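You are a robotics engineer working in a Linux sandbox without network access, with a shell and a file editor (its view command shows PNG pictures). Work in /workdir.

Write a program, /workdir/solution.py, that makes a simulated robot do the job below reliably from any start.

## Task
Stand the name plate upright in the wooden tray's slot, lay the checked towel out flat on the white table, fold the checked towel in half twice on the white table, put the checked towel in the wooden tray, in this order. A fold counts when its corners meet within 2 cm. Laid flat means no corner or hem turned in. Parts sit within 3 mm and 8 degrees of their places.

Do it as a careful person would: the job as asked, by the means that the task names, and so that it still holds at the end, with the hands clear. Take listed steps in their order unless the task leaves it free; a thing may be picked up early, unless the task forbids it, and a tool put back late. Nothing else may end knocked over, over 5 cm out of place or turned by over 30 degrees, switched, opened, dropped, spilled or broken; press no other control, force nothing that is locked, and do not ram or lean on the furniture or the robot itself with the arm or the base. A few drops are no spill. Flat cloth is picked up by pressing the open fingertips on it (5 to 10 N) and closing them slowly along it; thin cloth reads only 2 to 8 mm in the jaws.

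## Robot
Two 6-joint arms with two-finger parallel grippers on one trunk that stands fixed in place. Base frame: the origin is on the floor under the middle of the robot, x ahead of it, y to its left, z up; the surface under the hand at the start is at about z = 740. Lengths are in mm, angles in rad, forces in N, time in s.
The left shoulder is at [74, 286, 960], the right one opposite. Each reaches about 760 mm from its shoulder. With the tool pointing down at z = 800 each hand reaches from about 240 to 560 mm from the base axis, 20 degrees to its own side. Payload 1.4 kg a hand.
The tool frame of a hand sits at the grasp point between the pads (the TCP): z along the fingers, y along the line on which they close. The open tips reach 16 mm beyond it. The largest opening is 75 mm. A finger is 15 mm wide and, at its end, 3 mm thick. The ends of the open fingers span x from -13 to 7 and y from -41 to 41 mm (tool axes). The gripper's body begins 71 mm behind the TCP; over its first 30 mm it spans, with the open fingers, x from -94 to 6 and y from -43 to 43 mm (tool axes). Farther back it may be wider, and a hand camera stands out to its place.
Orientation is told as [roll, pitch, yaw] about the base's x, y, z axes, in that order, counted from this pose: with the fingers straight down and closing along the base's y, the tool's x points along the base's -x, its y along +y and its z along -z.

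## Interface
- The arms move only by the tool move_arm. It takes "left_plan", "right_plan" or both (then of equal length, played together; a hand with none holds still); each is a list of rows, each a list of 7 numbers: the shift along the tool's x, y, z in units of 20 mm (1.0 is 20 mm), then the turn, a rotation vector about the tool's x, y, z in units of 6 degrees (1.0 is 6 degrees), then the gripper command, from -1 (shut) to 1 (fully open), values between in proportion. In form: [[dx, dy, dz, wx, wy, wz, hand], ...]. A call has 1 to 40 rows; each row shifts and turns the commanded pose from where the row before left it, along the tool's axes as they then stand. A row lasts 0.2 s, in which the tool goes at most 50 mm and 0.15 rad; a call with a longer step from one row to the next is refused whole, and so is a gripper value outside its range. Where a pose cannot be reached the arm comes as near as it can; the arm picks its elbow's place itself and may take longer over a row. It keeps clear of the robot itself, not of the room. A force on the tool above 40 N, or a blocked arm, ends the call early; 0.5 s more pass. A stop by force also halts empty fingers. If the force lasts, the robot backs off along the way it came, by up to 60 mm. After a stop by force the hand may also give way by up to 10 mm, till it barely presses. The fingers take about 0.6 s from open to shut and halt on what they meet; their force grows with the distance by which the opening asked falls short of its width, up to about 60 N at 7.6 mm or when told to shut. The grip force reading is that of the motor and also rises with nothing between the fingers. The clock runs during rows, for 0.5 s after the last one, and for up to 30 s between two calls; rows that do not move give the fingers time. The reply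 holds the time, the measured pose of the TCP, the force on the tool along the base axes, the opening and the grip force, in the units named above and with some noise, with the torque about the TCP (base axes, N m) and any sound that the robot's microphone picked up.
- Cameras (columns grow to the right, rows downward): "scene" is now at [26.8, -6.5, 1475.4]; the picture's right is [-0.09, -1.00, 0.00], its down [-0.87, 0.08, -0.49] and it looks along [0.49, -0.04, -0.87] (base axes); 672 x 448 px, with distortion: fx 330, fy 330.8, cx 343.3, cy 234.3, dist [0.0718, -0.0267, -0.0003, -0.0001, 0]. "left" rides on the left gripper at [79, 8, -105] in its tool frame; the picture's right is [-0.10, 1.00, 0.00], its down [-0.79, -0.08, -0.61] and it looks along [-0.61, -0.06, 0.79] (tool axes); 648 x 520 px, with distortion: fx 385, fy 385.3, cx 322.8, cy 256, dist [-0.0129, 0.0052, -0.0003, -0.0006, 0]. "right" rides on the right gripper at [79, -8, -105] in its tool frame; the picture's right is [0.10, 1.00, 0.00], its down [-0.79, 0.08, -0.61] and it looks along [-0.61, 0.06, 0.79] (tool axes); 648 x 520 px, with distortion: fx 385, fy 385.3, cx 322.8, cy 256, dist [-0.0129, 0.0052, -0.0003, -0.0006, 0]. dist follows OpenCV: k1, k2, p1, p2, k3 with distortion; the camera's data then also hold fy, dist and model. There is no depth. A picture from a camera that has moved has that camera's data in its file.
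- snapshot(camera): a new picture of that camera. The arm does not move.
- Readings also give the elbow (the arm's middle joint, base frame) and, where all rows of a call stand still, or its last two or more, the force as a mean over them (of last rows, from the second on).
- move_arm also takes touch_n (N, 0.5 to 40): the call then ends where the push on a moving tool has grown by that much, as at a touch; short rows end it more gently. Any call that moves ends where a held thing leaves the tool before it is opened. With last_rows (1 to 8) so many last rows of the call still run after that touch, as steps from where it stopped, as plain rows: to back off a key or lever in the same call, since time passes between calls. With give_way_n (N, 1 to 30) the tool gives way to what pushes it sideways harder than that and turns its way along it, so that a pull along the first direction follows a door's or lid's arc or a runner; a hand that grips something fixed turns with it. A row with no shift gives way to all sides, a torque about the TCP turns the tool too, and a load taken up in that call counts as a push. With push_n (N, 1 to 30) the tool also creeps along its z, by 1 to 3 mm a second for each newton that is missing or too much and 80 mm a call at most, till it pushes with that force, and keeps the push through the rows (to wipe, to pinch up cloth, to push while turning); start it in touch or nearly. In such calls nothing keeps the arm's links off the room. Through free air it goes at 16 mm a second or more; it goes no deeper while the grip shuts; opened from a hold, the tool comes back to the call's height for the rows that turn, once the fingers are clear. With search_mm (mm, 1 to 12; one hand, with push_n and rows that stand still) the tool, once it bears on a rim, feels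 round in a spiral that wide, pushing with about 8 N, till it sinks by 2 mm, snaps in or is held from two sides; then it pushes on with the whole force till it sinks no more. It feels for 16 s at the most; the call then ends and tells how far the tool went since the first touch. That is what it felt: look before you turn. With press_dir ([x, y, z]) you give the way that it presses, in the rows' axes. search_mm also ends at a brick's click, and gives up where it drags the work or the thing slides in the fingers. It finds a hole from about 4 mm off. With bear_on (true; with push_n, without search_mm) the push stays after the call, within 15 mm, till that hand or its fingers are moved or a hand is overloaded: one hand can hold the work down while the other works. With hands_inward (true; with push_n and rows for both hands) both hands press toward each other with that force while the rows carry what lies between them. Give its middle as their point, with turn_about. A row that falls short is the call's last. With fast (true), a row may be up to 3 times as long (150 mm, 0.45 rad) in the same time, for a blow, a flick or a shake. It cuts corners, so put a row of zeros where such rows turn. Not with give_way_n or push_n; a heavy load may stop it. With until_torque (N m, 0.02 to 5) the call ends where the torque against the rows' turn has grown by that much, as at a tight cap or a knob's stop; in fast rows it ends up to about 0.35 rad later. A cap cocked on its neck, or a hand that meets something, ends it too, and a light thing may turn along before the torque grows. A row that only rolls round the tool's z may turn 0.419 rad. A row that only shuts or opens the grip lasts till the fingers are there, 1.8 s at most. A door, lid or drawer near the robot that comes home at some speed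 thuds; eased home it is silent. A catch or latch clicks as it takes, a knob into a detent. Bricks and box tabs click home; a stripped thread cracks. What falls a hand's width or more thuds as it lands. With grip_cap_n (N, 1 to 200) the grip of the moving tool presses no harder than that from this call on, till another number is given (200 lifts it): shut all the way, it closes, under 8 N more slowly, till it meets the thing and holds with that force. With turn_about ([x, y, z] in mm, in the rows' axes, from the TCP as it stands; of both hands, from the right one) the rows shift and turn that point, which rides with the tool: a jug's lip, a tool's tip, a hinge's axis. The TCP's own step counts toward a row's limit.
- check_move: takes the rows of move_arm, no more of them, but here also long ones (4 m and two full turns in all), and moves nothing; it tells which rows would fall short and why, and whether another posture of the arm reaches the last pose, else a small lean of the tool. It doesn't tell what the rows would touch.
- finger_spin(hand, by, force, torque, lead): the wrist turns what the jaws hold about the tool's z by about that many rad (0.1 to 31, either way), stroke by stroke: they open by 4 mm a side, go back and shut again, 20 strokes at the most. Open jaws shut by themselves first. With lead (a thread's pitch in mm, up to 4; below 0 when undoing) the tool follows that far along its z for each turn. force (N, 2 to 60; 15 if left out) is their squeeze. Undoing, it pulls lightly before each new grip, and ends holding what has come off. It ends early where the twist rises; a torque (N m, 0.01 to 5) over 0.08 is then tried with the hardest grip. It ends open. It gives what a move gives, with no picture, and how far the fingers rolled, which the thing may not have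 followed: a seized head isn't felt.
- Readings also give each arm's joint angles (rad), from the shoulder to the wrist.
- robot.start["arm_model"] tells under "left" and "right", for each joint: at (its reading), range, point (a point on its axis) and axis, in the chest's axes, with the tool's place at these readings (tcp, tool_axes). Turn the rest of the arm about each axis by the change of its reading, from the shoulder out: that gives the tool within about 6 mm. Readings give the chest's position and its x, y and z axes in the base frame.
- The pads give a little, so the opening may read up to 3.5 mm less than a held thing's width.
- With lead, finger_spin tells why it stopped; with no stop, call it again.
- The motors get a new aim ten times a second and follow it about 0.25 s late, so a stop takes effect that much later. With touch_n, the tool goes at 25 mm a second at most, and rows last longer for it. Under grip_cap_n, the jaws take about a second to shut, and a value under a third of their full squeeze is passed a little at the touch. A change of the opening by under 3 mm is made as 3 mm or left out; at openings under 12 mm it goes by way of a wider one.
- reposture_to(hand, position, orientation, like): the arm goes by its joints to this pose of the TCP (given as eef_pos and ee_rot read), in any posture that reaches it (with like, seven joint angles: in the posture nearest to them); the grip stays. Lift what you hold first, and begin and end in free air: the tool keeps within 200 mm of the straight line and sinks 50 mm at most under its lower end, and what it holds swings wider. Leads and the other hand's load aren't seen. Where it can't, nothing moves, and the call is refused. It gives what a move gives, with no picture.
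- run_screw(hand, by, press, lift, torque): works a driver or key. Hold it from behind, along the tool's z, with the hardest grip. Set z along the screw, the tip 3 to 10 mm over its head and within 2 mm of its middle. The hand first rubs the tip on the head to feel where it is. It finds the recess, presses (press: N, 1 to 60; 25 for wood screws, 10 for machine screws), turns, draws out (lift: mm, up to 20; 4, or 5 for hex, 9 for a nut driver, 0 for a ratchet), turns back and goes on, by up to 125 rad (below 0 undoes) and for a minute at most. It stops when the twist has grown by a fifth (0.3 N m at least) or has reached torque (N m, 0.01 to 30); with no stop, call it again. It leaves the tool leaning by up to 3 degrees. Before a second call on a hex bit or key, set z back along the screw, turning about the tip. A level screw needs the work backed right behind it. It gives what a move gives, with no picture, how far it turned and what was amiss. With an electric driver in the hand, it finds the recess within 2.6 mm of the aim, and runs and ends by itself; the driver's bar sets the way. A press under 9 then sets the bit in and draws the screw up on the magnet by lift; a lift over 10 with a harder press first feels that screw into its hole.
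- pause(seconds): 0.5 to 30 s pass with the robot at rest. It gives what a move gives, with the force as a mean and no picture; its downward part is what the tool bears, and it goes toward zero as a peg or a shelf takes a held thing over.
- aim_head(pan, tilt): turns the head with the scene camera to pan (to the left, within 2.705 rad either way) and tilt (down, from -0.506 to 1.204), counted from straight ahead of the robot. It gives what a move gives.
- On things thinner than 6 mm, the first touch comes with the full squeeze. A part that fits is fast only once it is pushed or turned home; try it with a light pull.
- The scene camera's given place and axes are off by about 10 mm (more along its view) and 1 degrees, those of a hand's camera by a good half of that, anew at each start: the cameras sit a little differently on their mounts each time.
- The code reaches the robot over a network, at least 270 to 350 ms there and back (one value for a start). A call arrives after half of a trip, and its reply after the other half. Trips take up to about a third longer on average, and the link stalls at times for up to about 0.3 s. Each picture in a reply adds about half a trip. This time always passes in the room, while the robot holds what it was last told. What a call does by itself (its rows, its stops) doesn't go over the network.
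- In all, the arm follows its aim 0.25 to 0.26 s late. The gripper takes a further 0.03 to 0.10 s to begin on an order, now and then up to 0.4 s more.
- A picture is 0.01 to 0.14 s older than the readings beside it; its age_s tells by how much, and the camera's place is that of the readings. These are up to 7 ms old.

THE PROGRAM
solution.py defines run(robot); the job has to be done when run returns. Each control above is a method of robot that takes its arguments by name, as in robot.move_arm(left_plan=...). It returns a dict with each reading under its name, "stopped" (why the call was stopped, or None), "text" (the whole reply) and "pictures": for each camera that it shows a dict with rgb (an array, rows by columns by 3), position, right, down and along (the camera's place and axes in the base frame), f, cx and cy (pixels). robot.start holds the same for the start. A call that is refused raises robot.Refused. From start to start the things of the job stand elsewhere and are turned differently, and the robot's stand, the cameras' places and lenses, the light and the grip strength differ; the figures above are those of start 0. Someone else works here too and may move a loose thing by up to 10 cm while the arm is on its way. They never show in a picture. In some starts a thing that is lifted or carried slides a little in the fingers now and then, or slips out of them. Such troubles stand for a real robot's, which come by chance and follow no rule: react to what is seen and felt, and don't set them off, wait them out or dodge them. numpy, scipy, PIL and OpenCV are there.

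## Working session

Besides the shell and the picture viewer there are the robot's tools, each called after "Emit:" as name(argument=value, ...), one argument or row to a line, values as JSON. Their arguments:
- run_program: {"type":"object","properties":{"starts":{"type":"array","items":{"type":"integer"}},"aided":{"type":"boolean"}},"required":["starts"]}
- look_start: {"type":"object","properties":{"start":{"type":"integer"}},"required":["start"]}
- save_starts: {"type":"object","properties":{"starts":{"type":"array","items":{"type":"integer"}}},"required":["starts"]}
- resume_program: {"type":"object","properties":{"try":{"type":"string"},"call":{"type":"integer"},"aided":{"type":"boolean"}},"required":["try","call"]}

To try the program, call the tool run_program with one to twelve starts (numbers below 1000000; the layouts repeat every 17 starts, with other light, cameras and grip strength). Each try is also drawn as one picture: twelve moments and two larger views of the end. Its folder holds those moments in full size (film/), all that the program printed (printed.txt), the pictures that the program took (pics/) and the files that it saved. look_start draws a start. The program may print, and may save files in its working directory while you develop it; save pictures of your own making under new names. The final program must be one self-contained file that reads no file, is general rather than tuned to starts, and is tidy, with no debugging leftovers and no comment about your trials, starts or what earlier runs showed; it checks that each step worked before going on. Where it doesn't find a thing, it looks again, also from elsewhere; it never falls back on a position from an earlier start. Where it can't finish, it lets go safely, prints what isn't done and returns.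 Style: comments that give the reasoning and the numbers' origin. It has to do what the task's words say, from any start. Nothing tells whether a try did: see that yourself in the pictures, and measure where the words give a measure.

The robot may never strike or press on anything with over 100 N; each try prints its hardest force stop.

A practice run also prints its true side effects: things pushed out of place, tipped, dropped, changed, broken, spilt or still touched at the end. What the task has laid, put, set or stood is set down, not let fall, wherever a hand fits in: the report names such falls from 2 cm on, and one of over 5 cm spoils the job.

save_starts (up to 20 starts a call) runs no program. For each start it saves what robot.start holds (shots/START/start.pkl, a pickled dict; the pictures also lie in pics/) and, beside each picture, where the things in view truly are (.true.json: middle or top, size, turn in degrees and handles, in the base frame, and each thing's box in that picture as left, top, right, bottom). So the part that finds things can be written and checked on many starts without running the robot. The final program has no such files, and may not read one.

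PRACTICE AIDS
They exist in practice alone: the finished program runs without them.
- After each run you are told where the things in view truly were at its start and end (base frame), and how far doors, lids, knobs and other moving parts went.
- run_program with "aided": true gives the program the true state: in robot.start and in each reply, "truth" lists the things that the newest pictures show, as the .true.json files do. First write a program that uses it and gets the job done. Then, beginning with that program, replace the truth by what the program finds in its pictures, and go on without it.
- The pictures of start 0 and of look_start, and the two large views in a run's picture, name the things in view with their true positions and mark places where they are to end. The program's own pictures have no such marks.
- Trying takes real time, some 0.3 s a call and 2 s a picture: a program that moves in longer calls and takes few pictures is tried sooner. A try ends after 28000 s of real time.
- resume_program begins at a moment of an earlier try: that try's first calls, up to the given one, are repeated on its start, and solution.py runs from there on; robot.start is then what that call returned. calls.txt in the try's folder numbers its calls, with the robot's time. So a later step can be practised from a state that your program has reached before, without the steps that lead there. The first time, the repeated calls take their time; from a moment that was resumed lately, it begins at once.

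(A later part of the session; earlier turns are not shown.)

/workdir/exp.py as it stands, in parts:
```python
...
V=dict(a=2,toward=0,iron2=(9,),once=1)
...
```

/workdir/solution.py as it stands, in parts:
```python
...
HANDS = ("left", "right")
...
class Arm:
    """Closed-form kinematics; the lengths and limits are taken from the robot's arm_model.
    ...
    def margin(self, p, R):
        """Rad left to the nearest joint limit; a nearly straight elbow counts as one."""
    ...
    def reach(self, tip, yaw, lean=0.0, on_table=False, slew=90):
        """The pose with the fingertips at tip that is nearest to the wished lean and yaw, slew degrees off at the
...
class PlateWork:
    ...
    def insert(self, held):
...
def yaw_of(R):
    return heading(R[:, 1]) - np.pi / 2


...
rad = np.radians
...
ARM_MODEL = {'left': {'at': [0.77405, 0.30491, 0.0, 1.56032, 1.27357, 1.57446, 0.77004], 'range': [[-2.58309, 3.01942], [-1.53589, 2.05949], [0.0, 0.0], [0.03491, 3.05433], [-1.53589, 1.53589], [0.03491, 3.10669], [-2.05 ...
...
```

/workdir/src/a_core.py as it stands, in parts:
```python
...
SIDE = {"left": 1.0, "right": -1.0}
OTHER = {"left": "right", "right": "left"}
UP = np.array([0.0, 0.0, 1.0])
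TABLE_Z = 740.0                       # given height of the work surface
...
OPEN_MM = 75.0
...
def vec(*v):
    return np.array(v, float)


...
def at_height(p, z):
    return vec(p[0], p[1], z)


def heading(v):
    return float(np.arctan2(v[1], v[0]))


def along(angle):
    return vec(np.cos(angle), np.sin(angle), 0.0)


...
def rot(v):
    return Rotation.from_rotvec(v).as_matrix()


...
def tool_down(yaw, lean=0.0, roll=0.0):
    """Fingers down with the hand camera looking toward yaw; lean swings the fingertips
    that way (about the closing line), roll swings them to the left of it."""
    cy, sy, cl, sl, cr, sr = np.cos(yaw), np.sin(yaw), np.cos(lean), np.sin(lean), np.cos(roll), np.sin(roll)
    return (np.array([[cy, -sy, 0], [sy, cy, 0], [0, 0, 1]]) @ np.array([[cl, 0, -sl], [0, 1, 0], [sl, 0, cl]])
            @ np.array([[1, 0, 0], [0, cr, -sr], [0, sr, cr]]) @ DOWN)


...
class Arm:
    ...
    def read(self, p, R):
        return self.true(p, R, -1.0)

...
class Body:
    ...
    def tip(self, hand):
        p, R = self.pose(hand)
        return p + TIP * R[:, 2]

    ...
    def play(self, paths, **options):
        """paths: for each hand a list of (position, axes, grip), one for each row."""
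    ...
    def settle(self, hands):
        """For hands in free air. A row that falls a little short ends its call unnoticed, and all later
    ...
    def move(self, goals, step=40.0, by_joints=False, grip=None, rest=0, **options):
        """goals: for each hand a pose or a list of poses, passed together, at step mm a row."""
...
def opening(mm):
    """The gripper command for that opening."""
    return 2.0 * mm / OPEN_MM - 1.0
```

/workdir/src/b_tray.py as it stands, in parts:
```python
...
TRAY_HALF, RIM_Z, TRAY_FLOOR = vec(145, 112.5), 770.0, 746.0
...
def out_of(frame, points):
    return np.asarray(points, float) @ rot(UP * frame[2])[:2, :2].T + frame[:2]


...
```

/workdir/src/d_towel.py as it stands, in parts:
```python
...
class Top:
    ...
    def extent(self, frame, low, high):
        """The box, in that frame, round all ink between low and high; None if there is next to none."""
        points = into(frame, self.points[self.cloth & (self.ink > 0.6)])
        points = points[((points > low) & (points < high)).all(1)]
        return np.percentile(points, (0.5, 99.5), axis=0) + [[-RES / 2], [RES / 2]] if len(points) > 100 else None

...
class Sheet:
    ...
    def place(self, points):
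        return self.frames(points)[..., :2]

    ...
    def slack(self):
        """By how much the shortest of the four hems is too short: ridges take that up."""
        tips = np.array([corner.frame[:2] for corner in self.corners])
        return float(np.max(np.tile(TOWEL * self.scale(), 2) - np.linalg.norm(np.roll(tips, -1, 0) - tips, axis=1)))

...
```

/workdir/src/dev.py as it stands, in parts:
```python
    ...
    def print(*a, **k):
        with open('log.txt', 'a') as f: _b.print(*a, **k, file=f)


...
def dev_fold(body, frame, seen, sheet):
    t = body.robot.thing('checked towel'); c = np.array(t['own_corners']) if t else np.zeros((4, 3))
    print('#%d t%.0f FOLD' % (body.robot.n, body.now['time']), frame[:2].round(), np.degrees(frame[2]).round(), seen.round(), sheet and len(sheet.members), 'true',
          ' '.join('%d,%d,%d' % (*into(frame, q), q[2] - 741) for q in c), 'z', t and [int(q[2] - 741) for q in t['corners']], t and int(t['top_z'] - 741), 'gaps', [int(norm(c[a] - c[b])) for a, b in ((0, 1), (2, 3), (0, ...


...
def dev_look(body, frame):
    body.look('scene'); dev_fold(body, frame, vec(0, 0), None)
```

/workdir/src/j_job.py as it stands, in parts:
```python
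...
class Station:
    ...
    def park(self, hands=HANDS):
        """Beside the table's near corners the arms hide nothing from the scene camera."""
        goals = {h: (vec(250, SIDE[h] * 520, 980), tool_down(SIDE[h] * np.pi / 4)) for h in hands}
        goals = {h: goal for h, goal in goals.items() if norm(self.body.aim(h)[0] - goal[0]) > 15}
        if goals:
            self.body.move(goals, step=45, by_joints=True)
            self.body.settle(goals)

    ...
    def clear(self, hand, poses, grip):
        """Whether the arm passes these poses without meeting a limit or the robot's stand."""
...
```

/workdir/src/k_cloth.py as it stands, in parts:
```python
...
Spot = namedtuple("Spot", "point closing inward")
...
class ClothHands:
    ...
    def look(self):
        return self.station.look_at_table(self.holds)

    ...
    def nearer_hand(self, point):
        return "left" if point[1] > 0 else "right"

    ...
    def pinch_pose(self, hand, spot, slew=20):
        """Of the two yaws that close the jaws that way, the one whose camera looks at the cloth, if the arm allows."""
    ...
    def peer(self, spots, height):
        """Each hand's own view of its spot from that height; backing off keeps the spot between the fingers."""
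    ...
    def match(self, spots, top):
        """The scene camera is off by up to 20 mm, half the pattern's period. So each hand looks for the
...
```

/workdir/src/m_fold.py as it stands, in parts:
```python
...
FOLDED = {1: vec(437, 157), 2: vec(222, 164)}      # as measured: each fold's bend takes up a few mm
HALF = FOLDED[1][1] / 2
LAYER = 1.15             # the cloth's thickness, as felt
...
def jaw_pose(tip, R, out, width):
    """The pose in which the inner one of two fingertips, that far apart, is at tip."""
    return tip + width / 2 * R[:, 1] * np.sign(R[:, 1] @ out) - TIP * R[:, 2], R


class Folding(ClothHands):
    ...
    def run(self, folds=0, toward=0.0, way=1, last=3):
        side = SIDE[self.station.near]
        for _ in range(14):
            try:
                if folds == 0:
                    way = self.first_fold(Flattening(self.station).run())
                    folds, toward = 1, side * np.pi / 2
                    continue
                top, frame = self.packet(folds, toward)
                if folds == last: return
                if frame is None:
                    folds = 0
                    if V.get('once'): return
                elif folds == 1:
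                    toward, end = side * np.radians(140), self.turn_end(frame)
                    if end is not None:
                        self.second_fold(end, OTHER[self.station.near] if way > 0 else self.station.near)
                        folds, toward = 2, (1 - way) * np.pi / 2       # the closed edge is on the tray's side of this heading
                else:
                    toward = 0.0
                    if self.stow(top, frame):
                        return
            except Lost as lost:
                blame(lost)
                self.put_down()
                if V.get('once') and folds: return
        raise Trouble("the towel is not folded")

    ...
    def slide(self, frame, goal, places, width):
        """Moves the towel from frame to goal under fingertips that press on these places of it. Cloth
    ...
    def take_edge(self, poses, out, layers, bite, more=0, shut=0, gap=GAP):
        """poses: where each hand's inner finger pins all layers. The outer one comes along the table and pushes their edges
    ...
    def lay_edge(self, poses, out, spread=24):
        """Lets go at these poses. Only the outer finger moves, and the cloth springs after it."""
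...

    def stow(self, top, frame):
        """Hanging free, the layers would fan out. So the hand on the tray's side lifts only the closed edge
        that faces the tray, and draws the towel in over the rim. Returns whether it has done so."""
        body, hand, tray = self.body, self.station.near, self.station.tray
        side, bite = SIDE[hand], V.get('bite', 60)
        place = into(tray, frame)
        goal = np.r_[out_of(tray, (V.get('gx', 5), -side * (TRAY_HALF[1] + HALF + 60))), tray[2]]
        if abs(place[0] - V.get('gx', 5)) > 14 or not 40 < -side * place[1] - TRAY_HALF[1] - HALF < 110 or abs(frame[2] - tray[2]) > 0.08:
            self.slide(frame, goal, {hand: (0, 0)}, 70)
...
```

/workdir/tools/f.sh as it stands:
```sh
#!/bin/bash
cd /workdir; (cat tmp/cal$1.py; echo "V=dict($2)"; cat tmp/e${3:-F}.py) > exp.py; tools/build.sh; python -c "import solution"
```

Emit:
resume_program(
  try="124_start5",
  call=200,
  aided=true,
)

```text
start 5: the program ran to its end; ended at 524 s after 34 calls; force stops 0; side effects: none; picture: runs/133_start5/film.png
truly, at the start (base frame, mm): name plate middle [238.0, -357.0, 768.0], turned -58.0 degrees; checked towel middle [447.0, 238.0, 759.0], its own corners [[408.0, 245.0, 741.0], [339.0, 164.0, 770.0], [445.0, 144.0, 741.0], [608.0, 287.0, 741.0]], 30% lying open; white table top [480.0, -55.0, 740.0], turned -90.0 degrees; linen tray top [470.0, -420.0, 746.0], turned -90.0 degrees; wooden tray middle [461.0, -420.0, 755.0], turned -90.0 degrees
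truly, at the end (base frame, mm): name plate middle [238.0, -357.0, 768.0], turned -58.0 degrees; checked towel middle [467.0, -420.0, 752.0], its own corners [[357.0, -358.0, 749.0], [358.0, -354.0, 750.0], [367.0, -333.0, 747.0], [356.0, -360.0, 747.0]], 26% lying open; white table top [480.0, -55.0, 740.0], turned -90.0 degrees; linen tray top [470.0, -420.0, 746.0], turned -90.0 degrees; wooden tray middle [461.0, -420.0, 755.0], turned -90.0 degrees
{'a': 2, 'toward': 0, 'iron2': (9,), 'once': 1} #2 t453 FOLD [ 478. -164.] -1.0 [220. 161.] 20 true -107,74,2 -109,81,2 -108,82,0 -115,68,2 z [12, 0, 18, 11] 19 gaps [7, 15, 10, 2, 8, 14]
#6 t458 FOLD [ 480. -241.] -91.0 [-1. 35.] None true -150,-109,2 -157,-111,2 -158,-110,0 -144,-117,2 z [12, 0, 18, 11] 19 gaps [7, 15, 10, 2, 8, 14]
#9 t471 FOLD [ 480. -241.] -91.0 [0. 0.] None true -150,-109,2 -157,-111,2 -159,-110,0 -145,-117,2 z [12, 0, 15, 9] 17 gaps [7, 15, 9, 3, 9, 13]
#11 t475 FOLD [ 480. -239.] -91.0 [-2. 35.] None true -148,-109,2 -155,-111,2 -157,-110,0 -143,-117,2 z [12, 0, 15, 9] 17 gaps [7, 15, 9, 3, 9, 13]
   miss [ 3.9 -0.8 -0. ]
   miss [-1.4 -0.5 -0. ]
#17 edge [('r', 7.0, array([ 3.5, -6.7, -1.9]))]
   left 0.12 w 4.7
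#19 t491 FOLD [ 480. -239.] -91.0 [0. 0.] None true -137,-120,2 -143,-121,3 -146,-121,0 -131,-125,2 z [12, 0, 12, 51] 78 gaps [6, 15, 7, 4, 9, 12]
#22 t496 FOLD [ 470. -422.] -0.0 [0. 0.] None true -97,157,1 -98,158,2 -91,180,0 -101,154,0 z [0, 30, 67, 16] 96 gaps [1, 27, 5, 23, 23, 5]
#24 t499 FOLD [ 470. -422.] -0.0 [0. 0.] None true -102,120,32 -104,121,34 -94,138,7 -103,121,30 z [44, 7, 15, 57] 85 gaps [3, 29, 2, 33, 31, 4]
   laid [array([-2.5,  1.1, -1.5])]
#28 t507 FOLD [ 470. -422.] -0.0 [0. 0.] None true -112,55,8 -112,58,9 -104,82,6 -113,55,6 z [22, 6, 20, 6] 43 gaps [3, 28, 2, 25, 28, 4]
#34 t524 FOLD [ 470. -422.] -0.0 [0. 0.] None true -113,63,8 -112,67,9 -103,88,6 -114,61,6 z [21, 6, 14, 6] 29 gaps [4, 29, 3, 23, 27, 7]
```

```bash
cd /workdir; cat src/a_core.py
```

```text
from collections import namedtuple

import numpy as np
import cv2
from scipy import ndimage, optimize
from scipy.spatial.transform import Rotation

HANDS = ("left", "right")
SIDE = {"left": 1.0, "right": -1.0}
OTHER = {"left": "right", "right": "left"}
UP = np.array([0.0, 0.0, 1.0])
TABLE_Z = 740.0                       # given height of the work surface
TIP = 16.0                            # the fingertips reach this far beyond the TCP
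OPEN_MM = 75.0
DOWN = np.diag([-1.0, 1.0, -1.0])     # tool axes at roll = pitch = yaw = 0
HAND_HULL = np.array([(x, y, z) for y in (-50, 50) for x, z in ((-94, -71), (6, -71), (50, -90), (100, -100))])  # body, camera


class Trouble(Exception):
    """A step cannot be done."""


# ---------------------------------------------------------------- geometry

def vec(*v):
    return np.array(v, float)


def norm(v):
    return float(np.linalg.norm(v))


def unit(v):
    return np.asarray(v, float) / max(norm(v), 1e-9)


def at_height(p, z):
    return vec(p[0], p[1], z)


def heading(v):
    return float(np.arctan2(v[1], v[0]))


def along(angle):
    return vec(np.cos(angle), np.sin(angle), 0.0)


def wrap(angle, period=2 * np.pi):
    return (angle + period / 2) % period - period / 2


def rot(v):
    return Rotation.from_rotvec(v).as_matrix()


def rotvec(R):
    return Rotation.from_matrix(R).as_rotvec()


def tool_down(yaw, lean=0.0, roll=0.0):
    """Fingers down with the hand camera looking toward yaw; lean swings the fingertips
    that way (about the closing line), roll swings them to the left of it."""
    cy, sy, cl, sl, cr, sr = np.cos(yaw), np.sin(yaw), np.cos(lean), np.sin(lean), np.cos(roll), np.sin(roll)
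    return (np.array([[cy, -sy, 0], [sy, cy, 0], [0, 0, 1]]) @ np.array([[cl, 0, -sl], [0, 1, 0], [sl, 0, cl]])
            @ np.array([[1, 0, 0], [0, cr, -sr], [0, sr, cr]]) @ DOWN)


# ---------------------------------------------------------------- arm kinematics

class Arm:
    """Closed-form kinematics; the lengths and limits are taken from the robot's arm_model.
    Joints here: azimuth, shoulder, elbow, wrist pitch, wrist side tilt, roll."""

    def __init__(self, model, chest):
        point, axis = np.array(model["point"]) + chest, np.array(model["axis"])
        at, limits = np.array(model["at"]), np.array(model["range"])
        self.base = at_height(point[0], point[1][2])
        self.offset = norm(point[1] - self.base)
        self.upper, self.fore = norm(point[3] - point[1]), norm(point[4] - point[3])
        self.crank = at[1] + at[3] - np.arccos((point[4] - point[3])[2] / self.fore)
        wrist = point[6] + axis[6] * ((point[5] - point[6]) @ axis[6])
        self.link = norm(wrist - point[4])
        self.tcp = np.array(model["tool_axes"]) @ (np.array(model["tcp"]) + chest - wrist)
        self.limits = np.array([[-2.5, 2.5], limits[1], limits[3], limits[4],
                                limits[5] - np.pi / 2, limits[6]])
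        self.error = np.zeros(6)
        self.floor = lambda points: TABLE_Z          # how high the things under these points are

    def points(self, q):
        """Shoulder, elbow, wrist pitch joint and wrist centre."""
        out = along(q[0])
        pts = [self.base + self.offset * out]
        for length, a in ((self.upper, q[1]), (self.fore, q[1] + q[2] - self.crank),
                          (self.link, q[1] + q[2] + q[3])):
            pts.append(pts[-1] + length * (out * np.sin(a) + UP * np.cos(a)))
        return pts

    def pose(self, q):
        R = self.axes(q[0], q[1] + q[2] + q[3], q[4], q[5])
        return self.points(q)[3] + R @ self.tcp, R

    @staticmethod
    def axes(azimuth, pitch, side, roll):
        return rot(UP * azimuth) @ Rotation.from_euler("YXZ", [pitch, side, roll]).as_matrix()

    def angles(self, p, R):
        """The inverse of axes."""
        azimuth = heading(p - R @ self.tcp - self.base)
        c, s = np.cos(azimuth), np.sin(azimuth)
        M = np.array([[c, s, 0], [-s, c, 0], [0, 0, 1]]) @ R
        return vec(azimuth, np.arctan2(M[0, 2], M[2, 2]) % (2 * np.pi),
                   -np.arcsin(np.clip(M[1, 2], -1, 1)), np.arctan2(M[1, 0], M[1, 1]))

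    def true(self, p, R, sign=1.0):
        """Where the hand is when it reads (p, R): each joint's reading is off by a steady angle."""
        q = self.joints(p, R)
        return (p, R) if q is None else self.pose(q + sign * self.error)

    def read(self, p, R):
        return self.true(p, R, -1.0)

    def joints(self, p, R):
        """The elbow-up solution, or None beyond the arm's length."""
        w = p - R @ self.tcp - self.base
        azimuth, pitch, side, roll = self.angles(p, R)
        r = np.hypot(w[0], w[1]) - self.offset - self.link * np.sin(pitch)
        z = w[2] - self.link * np.cos(pitch)
        bend = (r * r + z * z - self.upper ** 2 - self.fore ** 2) / (2 * self.upper * self.fore)
        if abs(bend) >= 1:
            return None
        bend = np.arccos(bend)
        shoulder = np.arctan2(r, z) - np.arctan2(self.fore * np.sin(bend), self.upper + self.fore * np.cos(bend))
        elbow = bend + self.crank
        return vec(azimuth, shoulder, elbow, pitch - shoulder - elbow, side, roll)

    def margin(self, p, R):
        """Rad left to the nearest joint limit; a nearly straight elbow counts as one."""
        q = self.joints(p, R)
        if q is None:
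            return -1.0
        q = q - self.error
        return float(min((q - self.limits[:, 0]).min(), (self.limits[:, 1] - q).min(),
                         q[2] - self.crank - 0.3))

    def fits(self, p, R, margin=0.1):
        hull = p + HAND_HULL @ R.T
        return (hull[:, 2] - self.floor(hull)).min() > 12 and self.margin(p, R) > margin

    def reach(self, tip, yaw, lean=0.0, on_table=False, slew=90):
        """The pose with the fingertips at tip that is nearest to the wished lean and yaw, slew degrees off at the
        most. On the table both tips must be level, and beyond 38 degrees of lean the camera would touch."""
        leans = np.arange(-22, 39, 4) if on_table else np.arange(-10, 91, 8)
        rolls = [0] if on_table else np.arange(-60, 61, 10)
        grid = np.radians([(t, l, r) for t in np.arange(-slew, slew + 1, 5 if on_table else 10) for l in leans for r in rolls])
        grid = np.vstack([[0, lean, 0], grid])
        cost = (9 if on_table else 1) * grid[:, 0] ** 2 + (grid[:, 1] - lean) ** 2 + 1.5 * grid[:, 2] ** 2
        for turn, tilt, roll in grid[np.argsort(cost, kind="stable")]:
            R = tool_down(yaw + turn, tilt, roll)
            p = tip - TIP * R[:, 2]
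            if self.fits(p, R) and (not on_table or self.margin(p + 60 * UP, R) > 0.05):
                return p, R
        return None

    def hold(self, tip, yaw, swing=0.0):
        """The same for a hand that carries cloth. It swings its fingers away from the robot, as wished or to
        gain reach, if possible about the base's y, which doesn't twist a hem held between both hands."""
        outward = heading(tip - self.base)
        grid = np.array([(tilt, share * outward, turn) for tilt in np.radians(np.arange(-35, 100, 5))
                         for share in (0, 0.35, 0.7, 1) for turn in np.radians(np.arange(-180, 180, 15))])
        cost = 0.3 * (grid[:, 0] - swing) ** 2 + 2 * (grid[:, 1] * np.sin(grid[:, 0])) ** 2 + grid[:, 2] ** 2
        for tilt, way, turn in grid[np.argsort(cost, kind="stable")]:
            R = rot(tilt * along(way - np.pi / 2)) @ tool_down(yaw + turn)
            p = tip - TIP * R[:, 2]
            if self.fits(p, R, 0.12):
                return p, R
        return None


# ---------------------------------------------------------------- cameras

class View:
    """A picture with the pinhole model of its camera (R: right, down, along as columns)."""

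    def __init__(self, picture, camera="scene"):
        self.camera, self.tool, self.opening = camera, None, OPEN_MM
        self.rgb = np.ascontiguousarray(picture["rgb"][:, :, :3]).astype(np.uint8)
        self.K = np.array([[picture["f"], 0, picture["cx"]],
                           [0, picture.get("fy", picture["f"]), picture["cy"]], [0, 0, 1.0]])
        self.dist = np.array(picture.get("dist", np.zeros(5)), float)
        axes = np.array([picture["right"], picture["down"], picture["along"]], float).T
        self.R = Rotation.from_matrix(axes).as_matrix()
        self.p = np.array(picture["position"], float)
        self.given = self.p, self.R

    def hues(self, blur=0.8):
        """log(R/G) and log(G/B): shadows hardly change these."""
        f = cv2.GaussianBlur(self.rgb.astype(np.float32), (0, 0), blur) + 4
        return np.log(f[..., 0] / f[..., 1]), np.log(f[..., 1] / f[..., 2])

    def hidden(self):
        """The pixels that a hand camera's own fingers and gripper cover, with a margin."""
        mask = np.zeros(self.rgb.shape[:2], np.uint8)
        if self.tool is not None:
            p, R = self.tool
            for side in (-1, 1):
                finger = [(x, side * (self.opening / 2 + y), z) for x, y, z in
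                          ((7, 0, 16), (7, 3, 16), (-13, 0, 16), (7, 27, -50), (-50, 0, -60), (7, 0, -75), (7, 20, -75))]
                cv2.fillConvexPoly(mask, cv2.convexHull(self.project(p + finger @ R.T).astype(np.int32)), 1)
            mask[int(self.project(p + R @ vec(6, 0, -64))[1]):] = 1
        return cv2.dilate(mask, np.ones((13, 13), np.uint8)) > 0

    def inside(self, pixels, margin=0):
        rows, columns = self.rgb.shape[:2]
        return ((pixels >= margin) & (pixels <= vec(columns - 1, rows - 1) - margin)).all(-1)

    def project(self, points):
        points = np.asarray(points, float)
        c = (points - self.p) @ self.R
        depth = np.maximum(c[..., 2], 1e-3)
        x, y = c[..., 0] / depth, c[..., 1] / depth
        r2 = np.minimum(x * x + y * y, 2.2)       # the lens polynomial holds only within the picture
        k1, k2, p1, p2, k3 = self.dist[:5]
        gain = 1 + r2 * (k1 + r2 * (k2 + r2 * k3))
        u = x * gain + 2 * p1 * x * y + p2 * (r2 + 2 * x * x)
        v = y * gain + p1 * (r2 + 2 * y * y) + 2 * p2 * x * y
        return np.stack([self.K[0, 0] * u + self.K[0, 2], self.K[1, 1] * v + self.K[1, 2]], -1)

    def rays(self, pixels):
        pixels = np.asarray(pixels, float)
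        flat = cv2.undistortPoints(pixels.reshape(-1, 1, 2), self.K, self.dist).reshape(-1, 2)
        d = np.c_[flat, np.ones(len(flat))] @ self.R.T
        return (d / np.linalg.norm(d, axis=1, keepdims=True)).reshape(pixels.shape[:-1] + (3,))

    def on_level(self, pixels, z):
        d = self.rays(pixels)
        return self.p + d * ((z - self.p[2]) / np.minimum(d[..., 2], -1e-3))[..., None]


# ---------------------------------------------------------------- motion

ROW_MM, ROW_RAD = 20.0, np.radians(6.0)      # the units of a move_arm row


class Body:
    """Moves the arms to poses in the base frame. Rows are relative, so the commanded pose
    (aim) is kept here; it differs from the measured one when a hand presses on something."""

    def __init__(self, robot):
        self.robot, self.now = robot, robot.start
        chest = np.array(self.now["chest position"], float)
        self.arm = {h: Arm(robot.start["arm_model"][h], chest) for h in HANDS}
        self.grip = {h: 1.0 for h in HANDS}
        self.told = {h: self.reading(h) for h in HANDS}
        self.mount = {camera: np.zeros(6) for camera in ("scene",) + HANDS}    # shift and turn, camera axes
        self.seat = {}                                                         # hand cameras, tool axes
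        for hand in HANDS:
            view, (p, R) = View(robot.start["pictures"][hand]), self.reading(hand)
            self.seat[hand] = R.T @ (view.p - p), R.T @ view.R

    def reading(self, hand):
        R = Rotation.from_euler("xyz", self.now[hand + "_ee_rot"]).as_matrix() @ DOWN
        return np.array(self.now[hand + "_eef_pos"], float), R

    def pose(self, hand):
        return self.arm[hand].true(*self.reading(hand))

    def aim(self, hand):
        return self.arm[hand].true(*self.told[hand])

    def tip(self, hand):
        p, R = self.pose(hand)
        return p + TIP * R[:, 2]

    def width(self, hand):
        return float(self.now[hand + "_grip_width"])

    def look(self, camera):
        view = View(self.robot.snapshot(camera=camera)["pictures"][camera], camera)
        if camera in HANDS:
            view.opening = self.width(camera)
        return self.correct(view)

    def correct(self, view):
        """Puts the view's camera where it truly is; a hand's view also gets the tool's pose."""
        p, R = view.given
        if view.camera in HANDS:
            shift, turn = self.seat[view.camera]
            view.tool = self.arm[view.camera].true(p - R @ turn.T @ shift, R @ turn.T)
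            p, R = view.tool[0] + view.tool[1] @ shift, view.tool[1] @ turn
        mount = self.mount[view.camera]
        view.p, view.R = p + R @ mount[:3], R @ rot(mount[3:])
        return view

    def play(self, paths, **options):
        """paths: for each hand a list of (position, axes, grip), one for each row."""
        count = max(len(path) for path in paths.values())
        paths = {h: [(*self.arm[h].read(p, R), grip) for p, R, grip in path] for h, path in paths.items()}
        plans, last = {h: [] for h in paths}, dict(self.told)
        for k in range(count):
            ends = {h: path[min(k, len(path) - 1)] for h, path in paths.items()}
            parts = max(max(norm(p - last[h][0]) / 49, norm(rotvec(last[h][1].T @ R)) / 0.148)
                        for h, (p, R, _) in ends.items())       # a row goes 50 mm and 0.15 rad at the most
            parts /= 3 if options.get("fast") else 1
            for hand, (*end, grip) in ends.items():
                for p, R in self.route(hand, last[hand], end, int(parts) + 1, False):
                    p0, R0 = last[hand]
                    row = np.r_[R0.T @ (p - p0) / ROW_MM, rotvec(R0.T @ R) / ROW_RAD, np.clip(grip, -1, 1)]
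                    plans[hand].append([float(x) for x in row])
                    last[hand] = p, R
        for first in range(0, max(map(len, plans.values())), 40):
            part = {hand + "_plan": rows[first:first + 40] for hand, rows in plans.items()}
            self.now = self.robot.move_arm(**part, **options)
            for hand in plans:
                self.grip[hand] = part[hand + "_plan"][-1][6]
            if self.now["stopped"]:
                break
        stopped = self.now["stopped"]
        for hand, path in paths.items():
            p, R = self.reading(hand)
            astray = norm(p - path[-1][0]) > 35 or norm(rotvec(R.T @ path[-1][1])) > 0.12
            self.told[hand] = (p, R) if self.now["stopped"] or astray else path[-1][:2]
            stopped = stopped or (astray and "fell short")
        return stopped

    def settle(self, hands):
        """For hands in free air. A row that falls a little short ends its call unnoticed, and all later
        rows are off by as much; friction alone leaves 7 mm and 1.2 degrees. An absolute move sets that right."""
        for hand in hands:
            (p, R), (aim, axes) = self.reading(hand), self.told[hand]
            if norm(p - aim) > 9 or norm(rotvec(R.T @ axes)) > 0.025:
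                print("  settle", hand[0], "%.0f %.1f" % (norm(p - aim), np.degrees(norm(rotvec(R.T @ axes)))))
                try:
                    self.now = self.robot.reposture_to(
                        hand=hand, position=aim.tolist(), like=list(self.now[hand + "_joint angles"]),
                        orientation=Rotation.from_matrix(axes @ DOWN).as_euler("xyz").tolist())
                except self.robot.Refused:
                    self.told[hand] = p, R

    def route(self, hand, start, goal, count, by_joints):
        """count poses from start to goal, on a straight line or evenly in the joints."""
        arm = self.arm[hand]
        steps = np.arange(1, count + 1) / count
        if by_joints:
            q0, q1 = arm.joints(*start), arm.joints(*goal)
            if q0 is not None and q1 is not None:
                return [arm.pose(q0 + s * (q1 - q0)) for s in steps]
        turn = rotvec(start[1].T @ goal[1])
        return [(start[0] + s * (goal[0] - start[0]), start[1] @ rot(s * turn)) for s in steps]

    def move(self, goals, step=40.0, by_joints=False, grip=None, rest=0, **options):
        """goals: for each hand a pose or a list of poses, passed together, at step mm a row."""
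        goals = {h: g if isinstance(g, list) else [g] for h, g in goals.items()}
        last = {h: self.aim(h) for h in goals}
        paths = {h: [] for h in goals}
        for k in range(max(len(g) for g in goals.values())):
            ends = {h: g[min(k, len(g) - 1)] for h, g in goals.items()}
            count = 1
            while True:
                legs = {h: self.route(h, last[h], ends[h], count, by_joints) for h in goals}
                over = max(max(norm(b[0] - a[0]) / step, norm(rotvec(a[1].T @ b[1])) / 0.14)
                           for h, leg in legs.items() for a, b in zip([last[h]] + leg, leg))
                if over <= 1.0:
                    break
                count = max(count + 1, int(count * over))
            for h, leg in legs.items():
                paths[h] += [(p, R, self.grip[h] if grip is None else grip) for p, R in leg]
            last = ends
        return self.play({h: path + path[-1:] * rest for h, path in paths.items()}, **options)

    def approach(self, hand, goal, back, distances):
        """Nears goal by way of these distances along back. Friction leaves the hand a few mm off its aim,
        by a lag that changes little while no joint turns back; each step makes up for most of the lag read."""
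        self.move({hand: (goal[0] + distances[0] * back, goal[1])}, step=6, rest=1)
        for before, distance in zip(distances, distances[1:]):
            (p, R), (aim, axes) = self.pose(hand), self.aim(hand)
            lag = goal[0] + before * back - p
            self.move({hand: (aim + 0.75 * lag + (distance - before) * back, goal[1] @ R.T @ axes)}, step=6, rest=1)

    def jaws(self, hands, grip, rows=4, rest=2, **options):
        """Brings the fingers to grip over that many rows while the arms stand still."""
        paths = {}
        for hand in hands:
            values = list(np.linspace(self.grip[hand], grip, rows + 1)[1:]) + [grip] * rest
            paths[hand] = [(*self.aim(hand), g) for g in values]
        return self.play(paths, **options)


def opening(mm):
    """The gripper command for that opening."""
    return 2.0 * mm / OPEN_MM - 1.0
```

```bash
cd /workdir; cat src/d_towel.py | sed -n 1,175p
```

```text
# ---------------------------------------------------------------- seeing the table and the towel

TABLE_SIZE = vec(590, 1070)       # as measured, like the towel's size
CHECK = 20.0                      # the towel is 22 by 16 checks
TOWEL = vec(440, 320)
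CLOTH_Z = TABLE_Z + 1.5
RES = 2.0                         # mm a pixel in top views, about the scene camera's resolution


def level_grid(low, high):
    x, y = np.meshgrid(np.arange(low[0], high[0], RES), np.arange(low[1], high[1], RES), indexing="ij")
    return np.stack([x, y, np.full_like(x, CLOTH_Z)], -1)


def find_table(view, tray):
    """The table top's (low, high) corners. It stands square to the robot, so each edge is a line with a
    gradient nearly all along it. The stand hides the near edge, which follows from the depth."""
    grid = level_grid((200, -1100), (1100, 1100))
    x, y = grid[:, 0, 0], grid[0, :, 1]
    red, yellow = view.hues(0.5)
    layers = [sample(image, view.project(grid)) for image in (np.log(view.rgb[..., 1] + np.float32(10)), 3 * red, 3 * yellow)]

    def edges(axis, part):
        slopes = [ndimage.gaussian_filter(layer, np.roll((2, 6), axis), order=np.roll((1, 0), axis)) for layer in layers]
        return np.percentile(np.linalg.norm(slopes, axis=0)[part], 20, axis=1 - axis)

    back = edges(0, np.s_[:, np.abs(y - tray[1] + np.sign(tray[1]) * 250) < 300]) * (np.abs(x - tray[0] - 300) < 180)
    far = x[np.argmax(back > 0.7 * back.max())]
    sides = edges(1, (x > far - 400) & (x < far - 15))
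    pairs = sides * np.interp(y + TABLE_SIZE[1], y, ndimage.maximum_filter1d(sides, 21), right=0)
    right = y[np.argmax(pairs * (np.abs(y + TABLE_SIZE[1] / 2 - tray[1]) < TABLE_SIZE[1] / 2 - 70))]
    return vec(far - TABLE_SIZE[0], right), vec(far, right + TABLE_SIZE[1])


class Top:
    """The table from above, in units of the towel's red ink; the white checks look like the table."""

    def __init__(self, view, table, tray):
        self.low = table[0] - 30
        grid = level_grid(self.low, table[1] + 30)
        self.points, pixels = grid[..., :2], view.project(grid)
        behind = view.on_level(pixels, RIM_Z + 30)
        on_tray = [(np.abs(into(tray, p)) < TRAY_HALF + (25, 8)).all(-1) for p in (grid, behind)]
        self.seen = (view.inside(pixels, 2) & (sample(view.hidden().astype(np.float32), pixels) < 0.5) &
                     (sample(view.rgb[..., 0], pixels) > 28) & ~on_tray[0] & ~on_tray[1] &
                     ((self.points > table[0] - 5) & (self.points < table[1] + 5)).all(-1))
        red = sample(view.hues(0.5)[0], pixels)
        # Against the table, log(R/G) measures 0.27 more on pink checks and 0.93 more on red ones.
        ink = np.interp(red - np.percentile(red[self.seen], 20), (0.03, 0.27, 0.5, 0.93), (0, 1, 1.5, 2))
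        self.ink = (ink * self.seen).astype(np.float32)
        self.cloth = self.outline()

    def outline(self):
        """The patch that holds the most red checks, with the white ones filled in."""
        inked = cv2.morphologyEx((self.ink > 0.7).astype(np.uint8), cv2.MORPH_OPEN, np.ones((3, 3), np.uint8))
        closed = cv2.morphologyEx(inked, cv2.MORPH_CLOSE, cv2.getStructuringElement(cv2.MORPH_ELLIPSE, (21, 21)))
        labels, _ = ndimage.label(ndimage.binary_fill_holes(closed))
        reds = np.bincount(labels.ravel(), ((self.ink > 1.6) & (labels > 0)).ravel())
        return (labels == reds.argmax()) & (reds.max() > 100)

    def share(self):
        return self.cloth.sum() * RES ** 2 / TOWEL.prod()

    def at(self, points, image=None):
        image = self.ink if image is None else image.astype(np.float32)
        return sample(image, ((points - self.low) / RES)[..., ::-1])

    def inner(self, depth):
        """The points that lie at least that deep inside the outline."""
        return self.points[cv2.distanceTransform(self.cloth.astype(np.uint8), cv2.DIST_L2, 5) * RES >= depth]

    def bare(self, clearance):
        """The points with nothing but table that far round them."""
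        free = (self.seen & ~self.cloth).astype(np.uint8)
        return self.points[cv2.distanceTransform(free, cv2.DIST_L2, 5) * RES >= clearance]

    def offset(self, other, point, guess, radius, reach):
        """Where the cloth that lies round point here lies in the other view: the shift, within reach of
        guess, and how alike the two then look (0 to 1)."""
        half, more = int(radius / RES), int(reach / RES)
        patch, window = (point + cells((-n, -n), (n + 1, n + 1)) * RES for n in (half, half + more))
        ours, weight = self.at(patch), self.at(patch, self.seen) * (np.linalg.norm(patch - point, axis=-1) < radius)
        theirs, seen = other.at(window + guess), other.at(window + guess, other.seen)
        sums = [cv2.matchTemplate(np.float32(a * seen), np.float32(b * weight), cv2.TM_CCORR)
                for a, b in ((theirs, ours), (theirs ** 2, 1), (1, ours ** 2))]
        likeness = sums[0] / np.sqrt(np.maximum(sums[1] * sums[2], 1.0))
        best = np.array(np.unravel_index(likeness.argmax(), likeness.shape))
        print("   offset", guess + (best - more) * RES, "%.2f" % likeness.max(), radius)
        return guess + (best - more) * RES, likeness.max()

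    def within(self, tip, reach):
        """The point that lies deepest in the outline within reach of tip: at a corner, on its bisector."""
        depth = cv2.distanceTransform(self.cloth.astype(np.uint8), cv2.DIST_L2, 5)
        depth[np.linalg.norm(self.points - tip, axis=-1) > reach] = 0
        return self.points.reshape(-1, 2)[depth.argmax()] if depth.max() > 0 else tip

    def ends(self, worth, count):
        """The points of the towel, 90 mm or more apart, for which worth, a function of points, is highest."""
        points, found = self.inner(1), []
        while len(points) and len(found) < count:
            found.append(points[np.argmax(worth(points))])
            points = points[np.linalg.norm(points - found[-1], axis=1) > 90]
        return found

    def extent(self, frame, low, high):
        """The box, in that frame, round all ink between low and high; None if there is next to none."""
        points = into(frame, self.points[self.cloth & (self.ink > 0.6)])
        points = points[((points > low) & (points < high)).all(1)]
        return np.percentile(points, (0.5, 99.5), axis=0) + [[-RES / 2], [RES / 2]] if len(points) > 100 else None

    def grain(self, point):
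        """The heading of the threads round point, to a quarter turn: the checks' edges run along them."""
        slopes = as_complex(np.stack(np.gradient(ndimage.gaussian_filter(self.ink, 1)), -1))
        slopes = slopes[self.seen & (np.linalg.norm(self.points - point, axis=-1) < 35)]
        return float(np.angle((np.abs(slopes) * np.exp(4j * np.angle(slopes))).sum()) / 4)

    def stripe(self, frame, low, high):
        """Where along that frame's x, to a period, the middle of an inked stripe lies between low and high."""
        points = out_of(frame, np.mgrid[low[0]:high[0]:RES, low[1]:high[1]:RES].transpose(1, 2, 0))
        seen = self.at(points, self.seen) > 0.9
        ink = (self.at(points) - (self.at(points) * seen).sum(0) / np.maximum(seen.sum(0), 1)) * seen
        return np.angle((ink * np.exp(1j * np.pi * into(frame, points)[..., 0] / CHECK)).sum()) * CHECK / np.pi

    def reds(self):
        """The middles of the red checks."""
        smooth = ndimage.gaussian_filter(self.ink, 4 / RES)
        peaks = self.points[(smooth == ndimage.maximum_filter(smooth, 9)) & (smooth > 1.35) & self.cloth]
        if not len(peaks):
            return peaks
        around = np.mgrid[-14:15:2, -14:15:2].reshape(2, -1).T
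        around = around[np.linalg.norm(around, axis=1) < 15]
        for _ in range(3):
            weights = np.clip(self.at(peaks[:, None] + around) - 1.2, 1e-3, 0.5)
            peaks = peaks + weights @ around / weights.sum(1, keepdims=True)
        return peaks

    def sheets(self, reds=None):
        """The open parts of the towel, the largest first. Each starts from two red checks, if possible with a third at a right angle."""
        reds = self.reds() if reds is None else reds
        z = as_complex(reds)
        seeds, found, used = [], [], set()
        for i, j in zip(*np.nonzero(np.abs(np.abs(z - z[:, None]) - 2 * CHECK) < 5)):
            step = z[j] - z[i]
            seeds.append((abs(abs(step) - 2 * CHECK) + min(np.abs(z - z[i] - 1j * step).min(), 8), i, np.angle(step)))
        for _, i, angle in sorted(seeds):
            if i not in used:
                found.append(Sheet(self, reds, i, angle))
                used.update(found[-1].members)
        found.sort(key=lambda sheet: -len(sheet.members))
        return [sheet for k, sheet in enumerate(found)
                if all(np.isin(sheet.members, larger.members).mean() < 0.5 for larger in found[:k])]


def as_complex(points):
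    return np.asarray(points, float) @ (1, 1j)


def cells(low, high):
    return np.mgrid[low[0]:high[0], low[1]:high[1]].transpose(1, 2, 0)


def on_towel(points):
    return ((points > 0) & (points < TOWEL)).all(-1)


Corner = namedtuple("Corner", "flaw frame")       # frame: (x, y, yaw), with the cloth in its first quadrant
CORNERS = [vec(x * TOWEL[0], y * TOWEL[1], k * np.pi / 2) for k, (x, y) in enumerate(((0, 0), (1, 0), (1, 1), (0, 1)))]
ROUND_CORNER = (cells((-1, -1), (3, 3)).reshape(-1, 2) + 0.5) * CHECK      # 3 by 3 checks and the table next to them
CLEAN = 0.36        # a corner that lies flat has a flaw of 0.05 to 0.3, one with a check missing over 0.55


class Sheet:
    """An open part of the towel, followed from red check to red check. Places on the cloth are
```

```bash
cd /workdir; cp -r src old/src_133; python - <<'E'
s=open('src/m_fold.py').read()
i=s.index("    def stow(self, top, frame):")
s=s[:i]+'''    def stow(self, top, frame, nose):
        """A grip from above raises tents one inside the other, and the innermost comes out 12 mm slack. So one hand
        lifts the second fold a little, at the end of the frame's x that nose tells; the other slips a finger under the closed
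        side, takes it by its faces and draws the towel in over the rim. Returns whether it has done so."""
        body, tray, hand = self.body, self.station.tray, self.station.near
        helper, side = OTHER[hand], SIDE[hand]
        goal = vec(425, -side * (HALF + max(TRAY_HALF[1] - side * tray[1] + 125, -20)), 0.0)
        if np.abs((frame - goal) / (20, 25, 0.1)).max() > 1:
            self.slide(frame, goal, {self.nearer_hand(frame + goal): (0, 0)}, 70)
            return False
        edge = np.r_[out_of(frame, (0, side * HALF)), frame[2] + side * np.pi / 2]
        shifts, views = self.match({hand: Spot(edge[:2], edge[2], frame[2])}, top)
        edge[:2] += shifts[hand]
        box = views[hand].extent(edge, (-50, -35), (30, 35))
        if box is None:
            raise Lost
        edge[:2] = out_of(edge, (box[1, 0], 0))
        dev_fold(body, edge, box[1], None)
        out, length = along(edge[2]), nose * along(frame[2])

        def pose(point, z, roll, width=0.0):
            """With the lower fingertip at that place."""
            return jaw_pose(at_height(point, z), rot(np.radians(roll) * np.cross(UP, out)) @ tool_down(frame[2]), -out, width)

        roll, deep = V.get('roll', 50), V.get('deep', 28)
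        entry, hold = (at_height(edge, 0) + x * length - deep * out for x in (V.get('entry', 30), V.get('v', -15)))
        body.move({hand: pose(entry + 110 * out, TABLE_Z + 45, roll, OPEN_MM)}, by_joints=True)
        body.settle([hand])
        fold = np.r_[(at_height(edge, 0) + FOLDED[2][0] / 2 * length - V.get('inside', 35) * out)[:2], heading(length)]
        box = self.peer({helper: Spot(fold[:2], fold[2], edge[2])}, 30)[helper].extent(fold, (-50, -25), (30, 25))
        if box is None:
            raise Lost
        bite = V.get('bite', 30)
        pin = np.r_[out_of(fold, (box[1, 0] - bite, 0)), TABLE_Z + 4 * LAYER]
        p, R = self.pinch_pose(helper, Spot(pin[:2], fold[2], edge[2]), 15)
        p = p + 4 * LAYER * UP
        self.take_edge({helper: (p, R)}, length, 4, bite)
        body.move({helper: (p + V.get('lift', 55) * UP - 8 * length, R)}, step=10)
        body.look(helper); body.look(hand); dev_fold(body, edge, vec(body.width(helper), 0), None)
        stopped = body.move({hand: [pose(entry + (deep + 15) * out, TABLE_Z + 4, roll, OPEN_MM), pose(entry, TABLE_Z + 3, roll, OPEN_MM)]}, step=10)
        body.look(hand); print(stopped, body.tip(hand), body.now[hand + '_wrist_force'])
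        body.move({hand: pose(hold, TABLE_Z + 3, roll, OPEN_MM)}, step=10)
        body.look(hand); dev_fold(body, edge, vec(0, 0), None)
        self.lay_edge({helper: (p + 3 * UP, R)}, length)
        self.station.park([helper])
        body.look(hand); dev_fold(body, edge, vec(0, 0), None)
        body.play({hand: [(*pose(hold, TABLE_Z + 4, roll, width + 4), opening(width)) for width in np.r_[66:0:-9, 0, 0, 0]]})
        self.holds[hand] = heading(-out) - frame[2]
        body.look(hand); dev_fold(body, edge, vec(body.width(hand), 0), None)
        h, x = V.get('h', 60), V.get('v', -15) * nose
        way = [out_of(tray, (x, side * y)) for y in (-TRAY_HALF[1] - 80, -60, 0, HALF - deep + V.get('over', 8))]
        body.move({hand: [pose(hold, TABLE_Z + 25, roll), pose(way[0], TABLE_Z + h, roll)]}, step=14)
        body.look(hand); dev_look(body, tray)
        body.move({hand: [pose(way[1], TABLE_Z + h, 45), pose(way[2], TABLE_Z + h, 40)]}, step=12)
        body.look(hand); dev_look(body, tray)
        body.move({hand: [pose(way[3] - 15 * out[:2], RIM_Z, 35), pose(way[3], TRAY_FLOOR + 10, 30)]}, step=10)
        body.look(hand); dev_fold(body, tray, vec(body.width(hand), 0), None)
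        body.play({hand: [(*pose(way[3] + back * out[:2], TRAY_FLOOR + 10 + up, 30, width), opening(width + 4))
                          for width, back, up in ((8, 0, 0), (16, 0, 0), (24, 0, 0), (24, 6, 3), (24, 12, 7), (24, 18, 12), (24, 24, 20), (24, 30, 35), (24, 36, 60))]})
        self.holds.clear()
        body.look(hand)
        self.look()
        dev_fold(body, tray, vec(0, 0), None)
        return True
'''
s=s.replace("if self.stow(top, frame):","if self.stow(top, frame, way):")
open('src/m_fold.py','w').write(s)
E
tools/f.sh 57_5 "a=2,toward=0,once=1"; grep -n "def park" -A12 src/j_job.py; grep -n "def look_at_table" -A25 src/j_job.py
```

```text
16:    def park(self, hands=HANDS):
17-        """Beside the table's near corners the arms hide nothing from the scene camera."""
18-        goals = {h: (vec(250, SIDE[h] * 520, 980), tool_down(SIDE[h] * np.pi / 4)) for h in hands}
19-        goals = {h: goal for h, goal in goals.items() if norm(self.body.aim(h)[0] - goal[0]) > 15}
20-        if goals:
21-            self.body.move(goals, step=45, by_joints=True)
22-            self.body.settle(goals)
23-
24-    def hand_view(self, hand, tip, yaw, lean=0.0):
25-        pose = self.body.arm[hand].reach(tip, np.radians(yaw), np.radians(lean))
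26-        if pose is None:
27-            return None
28-        self.body.move({hand: pose}, step=45, by_joints=True, grip=1.0)
73:    def look_at_table(self, holding=()):
74-        """The table from above, with the free hands out of the way. The tray may have been moved."""
75-        self.park([hand for hand in HANDS if hand not in holding])
76-        view = self.body.look("scene")
77-        tray = None if holding else tray_pose(view)
78-        if tray is not None:
79-            self.tray = tray
80-        return Top(view, self.table, self.tray)
81-
82-    def feel_table(self):
83-        """A pinch needs both fingertips level within a degree, which the cameras alone don't give. So
84-        each hand bears on the bare table with one fingertip and then the other, in two directions."""
85-        body, touches = self.body, []
86-        for hand in HANDS:
87-            base = body.arm[hand].base[:2]
88-            for _ in range(3):
89-                spots = self.look_at_table().bare(70)
90-                spots = spots[(np.linalg.norm(spots - base, axis=1) < 450) & (spots[:, 0] > 280)]
91-                if not len(spots):
92-                    break
93-                spot = spots[np.linalg.norm(spots - vec(420, SIDE[hand] * 150), axis=1).argmin()]
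94-                felt = []
95-                for yaw in (0.0, -SIDE[hand] * np.pi / 2):
96-                    for side in (-1, 1):
97-                        R = tool_down(yaw, 0.0, side * np.radians(-5))
98-                        p = at_height(spot, TABLE_Z) - TIP * R[:, 2]
```

```bash
cd /workdir; cat > tmp/chk.py <<'E'
import sys; sys.path.insert(0,'/workdir')
from solution import *
A={h:Arm(ARM_MODEL[h],vec(0,0,960)) for h in HANDS}
out=vec(0,-1,0)
def pose(p,z,roll,w=0,lean=0): return jaw_pose(at_height(p,z),rot(np.radians(roll)*np.cross(UP,out))@tool_down(0,rad(lean)),-out,w)
for x0,y0 in ((185,-308),(285,-308),(135,-308),(185,-158),(285,-158),(235,-358),(135,-158),(285,-208)):
    ye=max(y0+125,-20)
    m=[A['right'].margin(*pose((455,ye+28-110),785,50,75)),A['right'].margin(*pose((455,ye+28),743,50,75)),A['right'].margin(*pose((410,ye+28),743,50,0))]
    for y,z,r in ((192,800,50),(60,800,45),(0,800,40),(-58,756,30),(-94,806,30)):
        m.append(A['right'].margin(*pose((x0+270,y0-112+y),z,r)))
    P=A['left'].reach(vec(506,ye+35,740),rad(-90),0.0,True,15)
    print(x0,y0,np.round(m,2).tolist(), P and (np.degrees(yaw_of(P[1])).round(),np.degrees(np.arccos(-P[1][2,2])).round()))
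print(pose((0,0),0,50,0)[1])
E
python tmp/chk.py
```

```text
185 -308 [0.68, 0.76, 0.75, 0.53, 0.1, -0.09, -1.0, -1.0] (np.float64(-90.0), np.float64(18.0))
285 -308 [0.68, 0.76, 0.75, -1.0, -1.0, -1.0, -1.0, -1.0] (np.float64(-90.0), np.float64(18.0))
135 -308 [0.68, 0.76, 0.75, 0.66, 0.26, 0.14, 0.24, -0.07] (np.float64(-90.0), np.float64(18.0))
185 -158 [0.68, 0.76, 0.75, 0.68, 0.62, 0.48, 0.53, 0.31] (np.float64(-90.0), np.float64(18.0))
285 -158 [0.68, 0.76, 0.75, -0.08, -1.0, -1.0, -1.0, -1.0] (np.float64(-90.0), np.float64(18.0))
235 -358 [0.68, 0.76, 0.75, 0.1, -1.0, -1.0, -1.0, -1.0] (np.float64(-90.0), np.float64(18.0))
135 -158 [0.68, 0.76, 0.75, 0.69, 0.76, 0.61, 0.67, 0.45] (np.float64(-90.0), np.float64(18.0))
285 -208 [0.68, 0.76, 0.75, -0.2, -1.0, -1.0, -1.0, -1.0] (np.float64(-90.0), np.float64(18.0))
[[-1.   0.   0. ]
 [ 0.   0.6  0.8]
 [ 0.   0.8 -0.6]]
```

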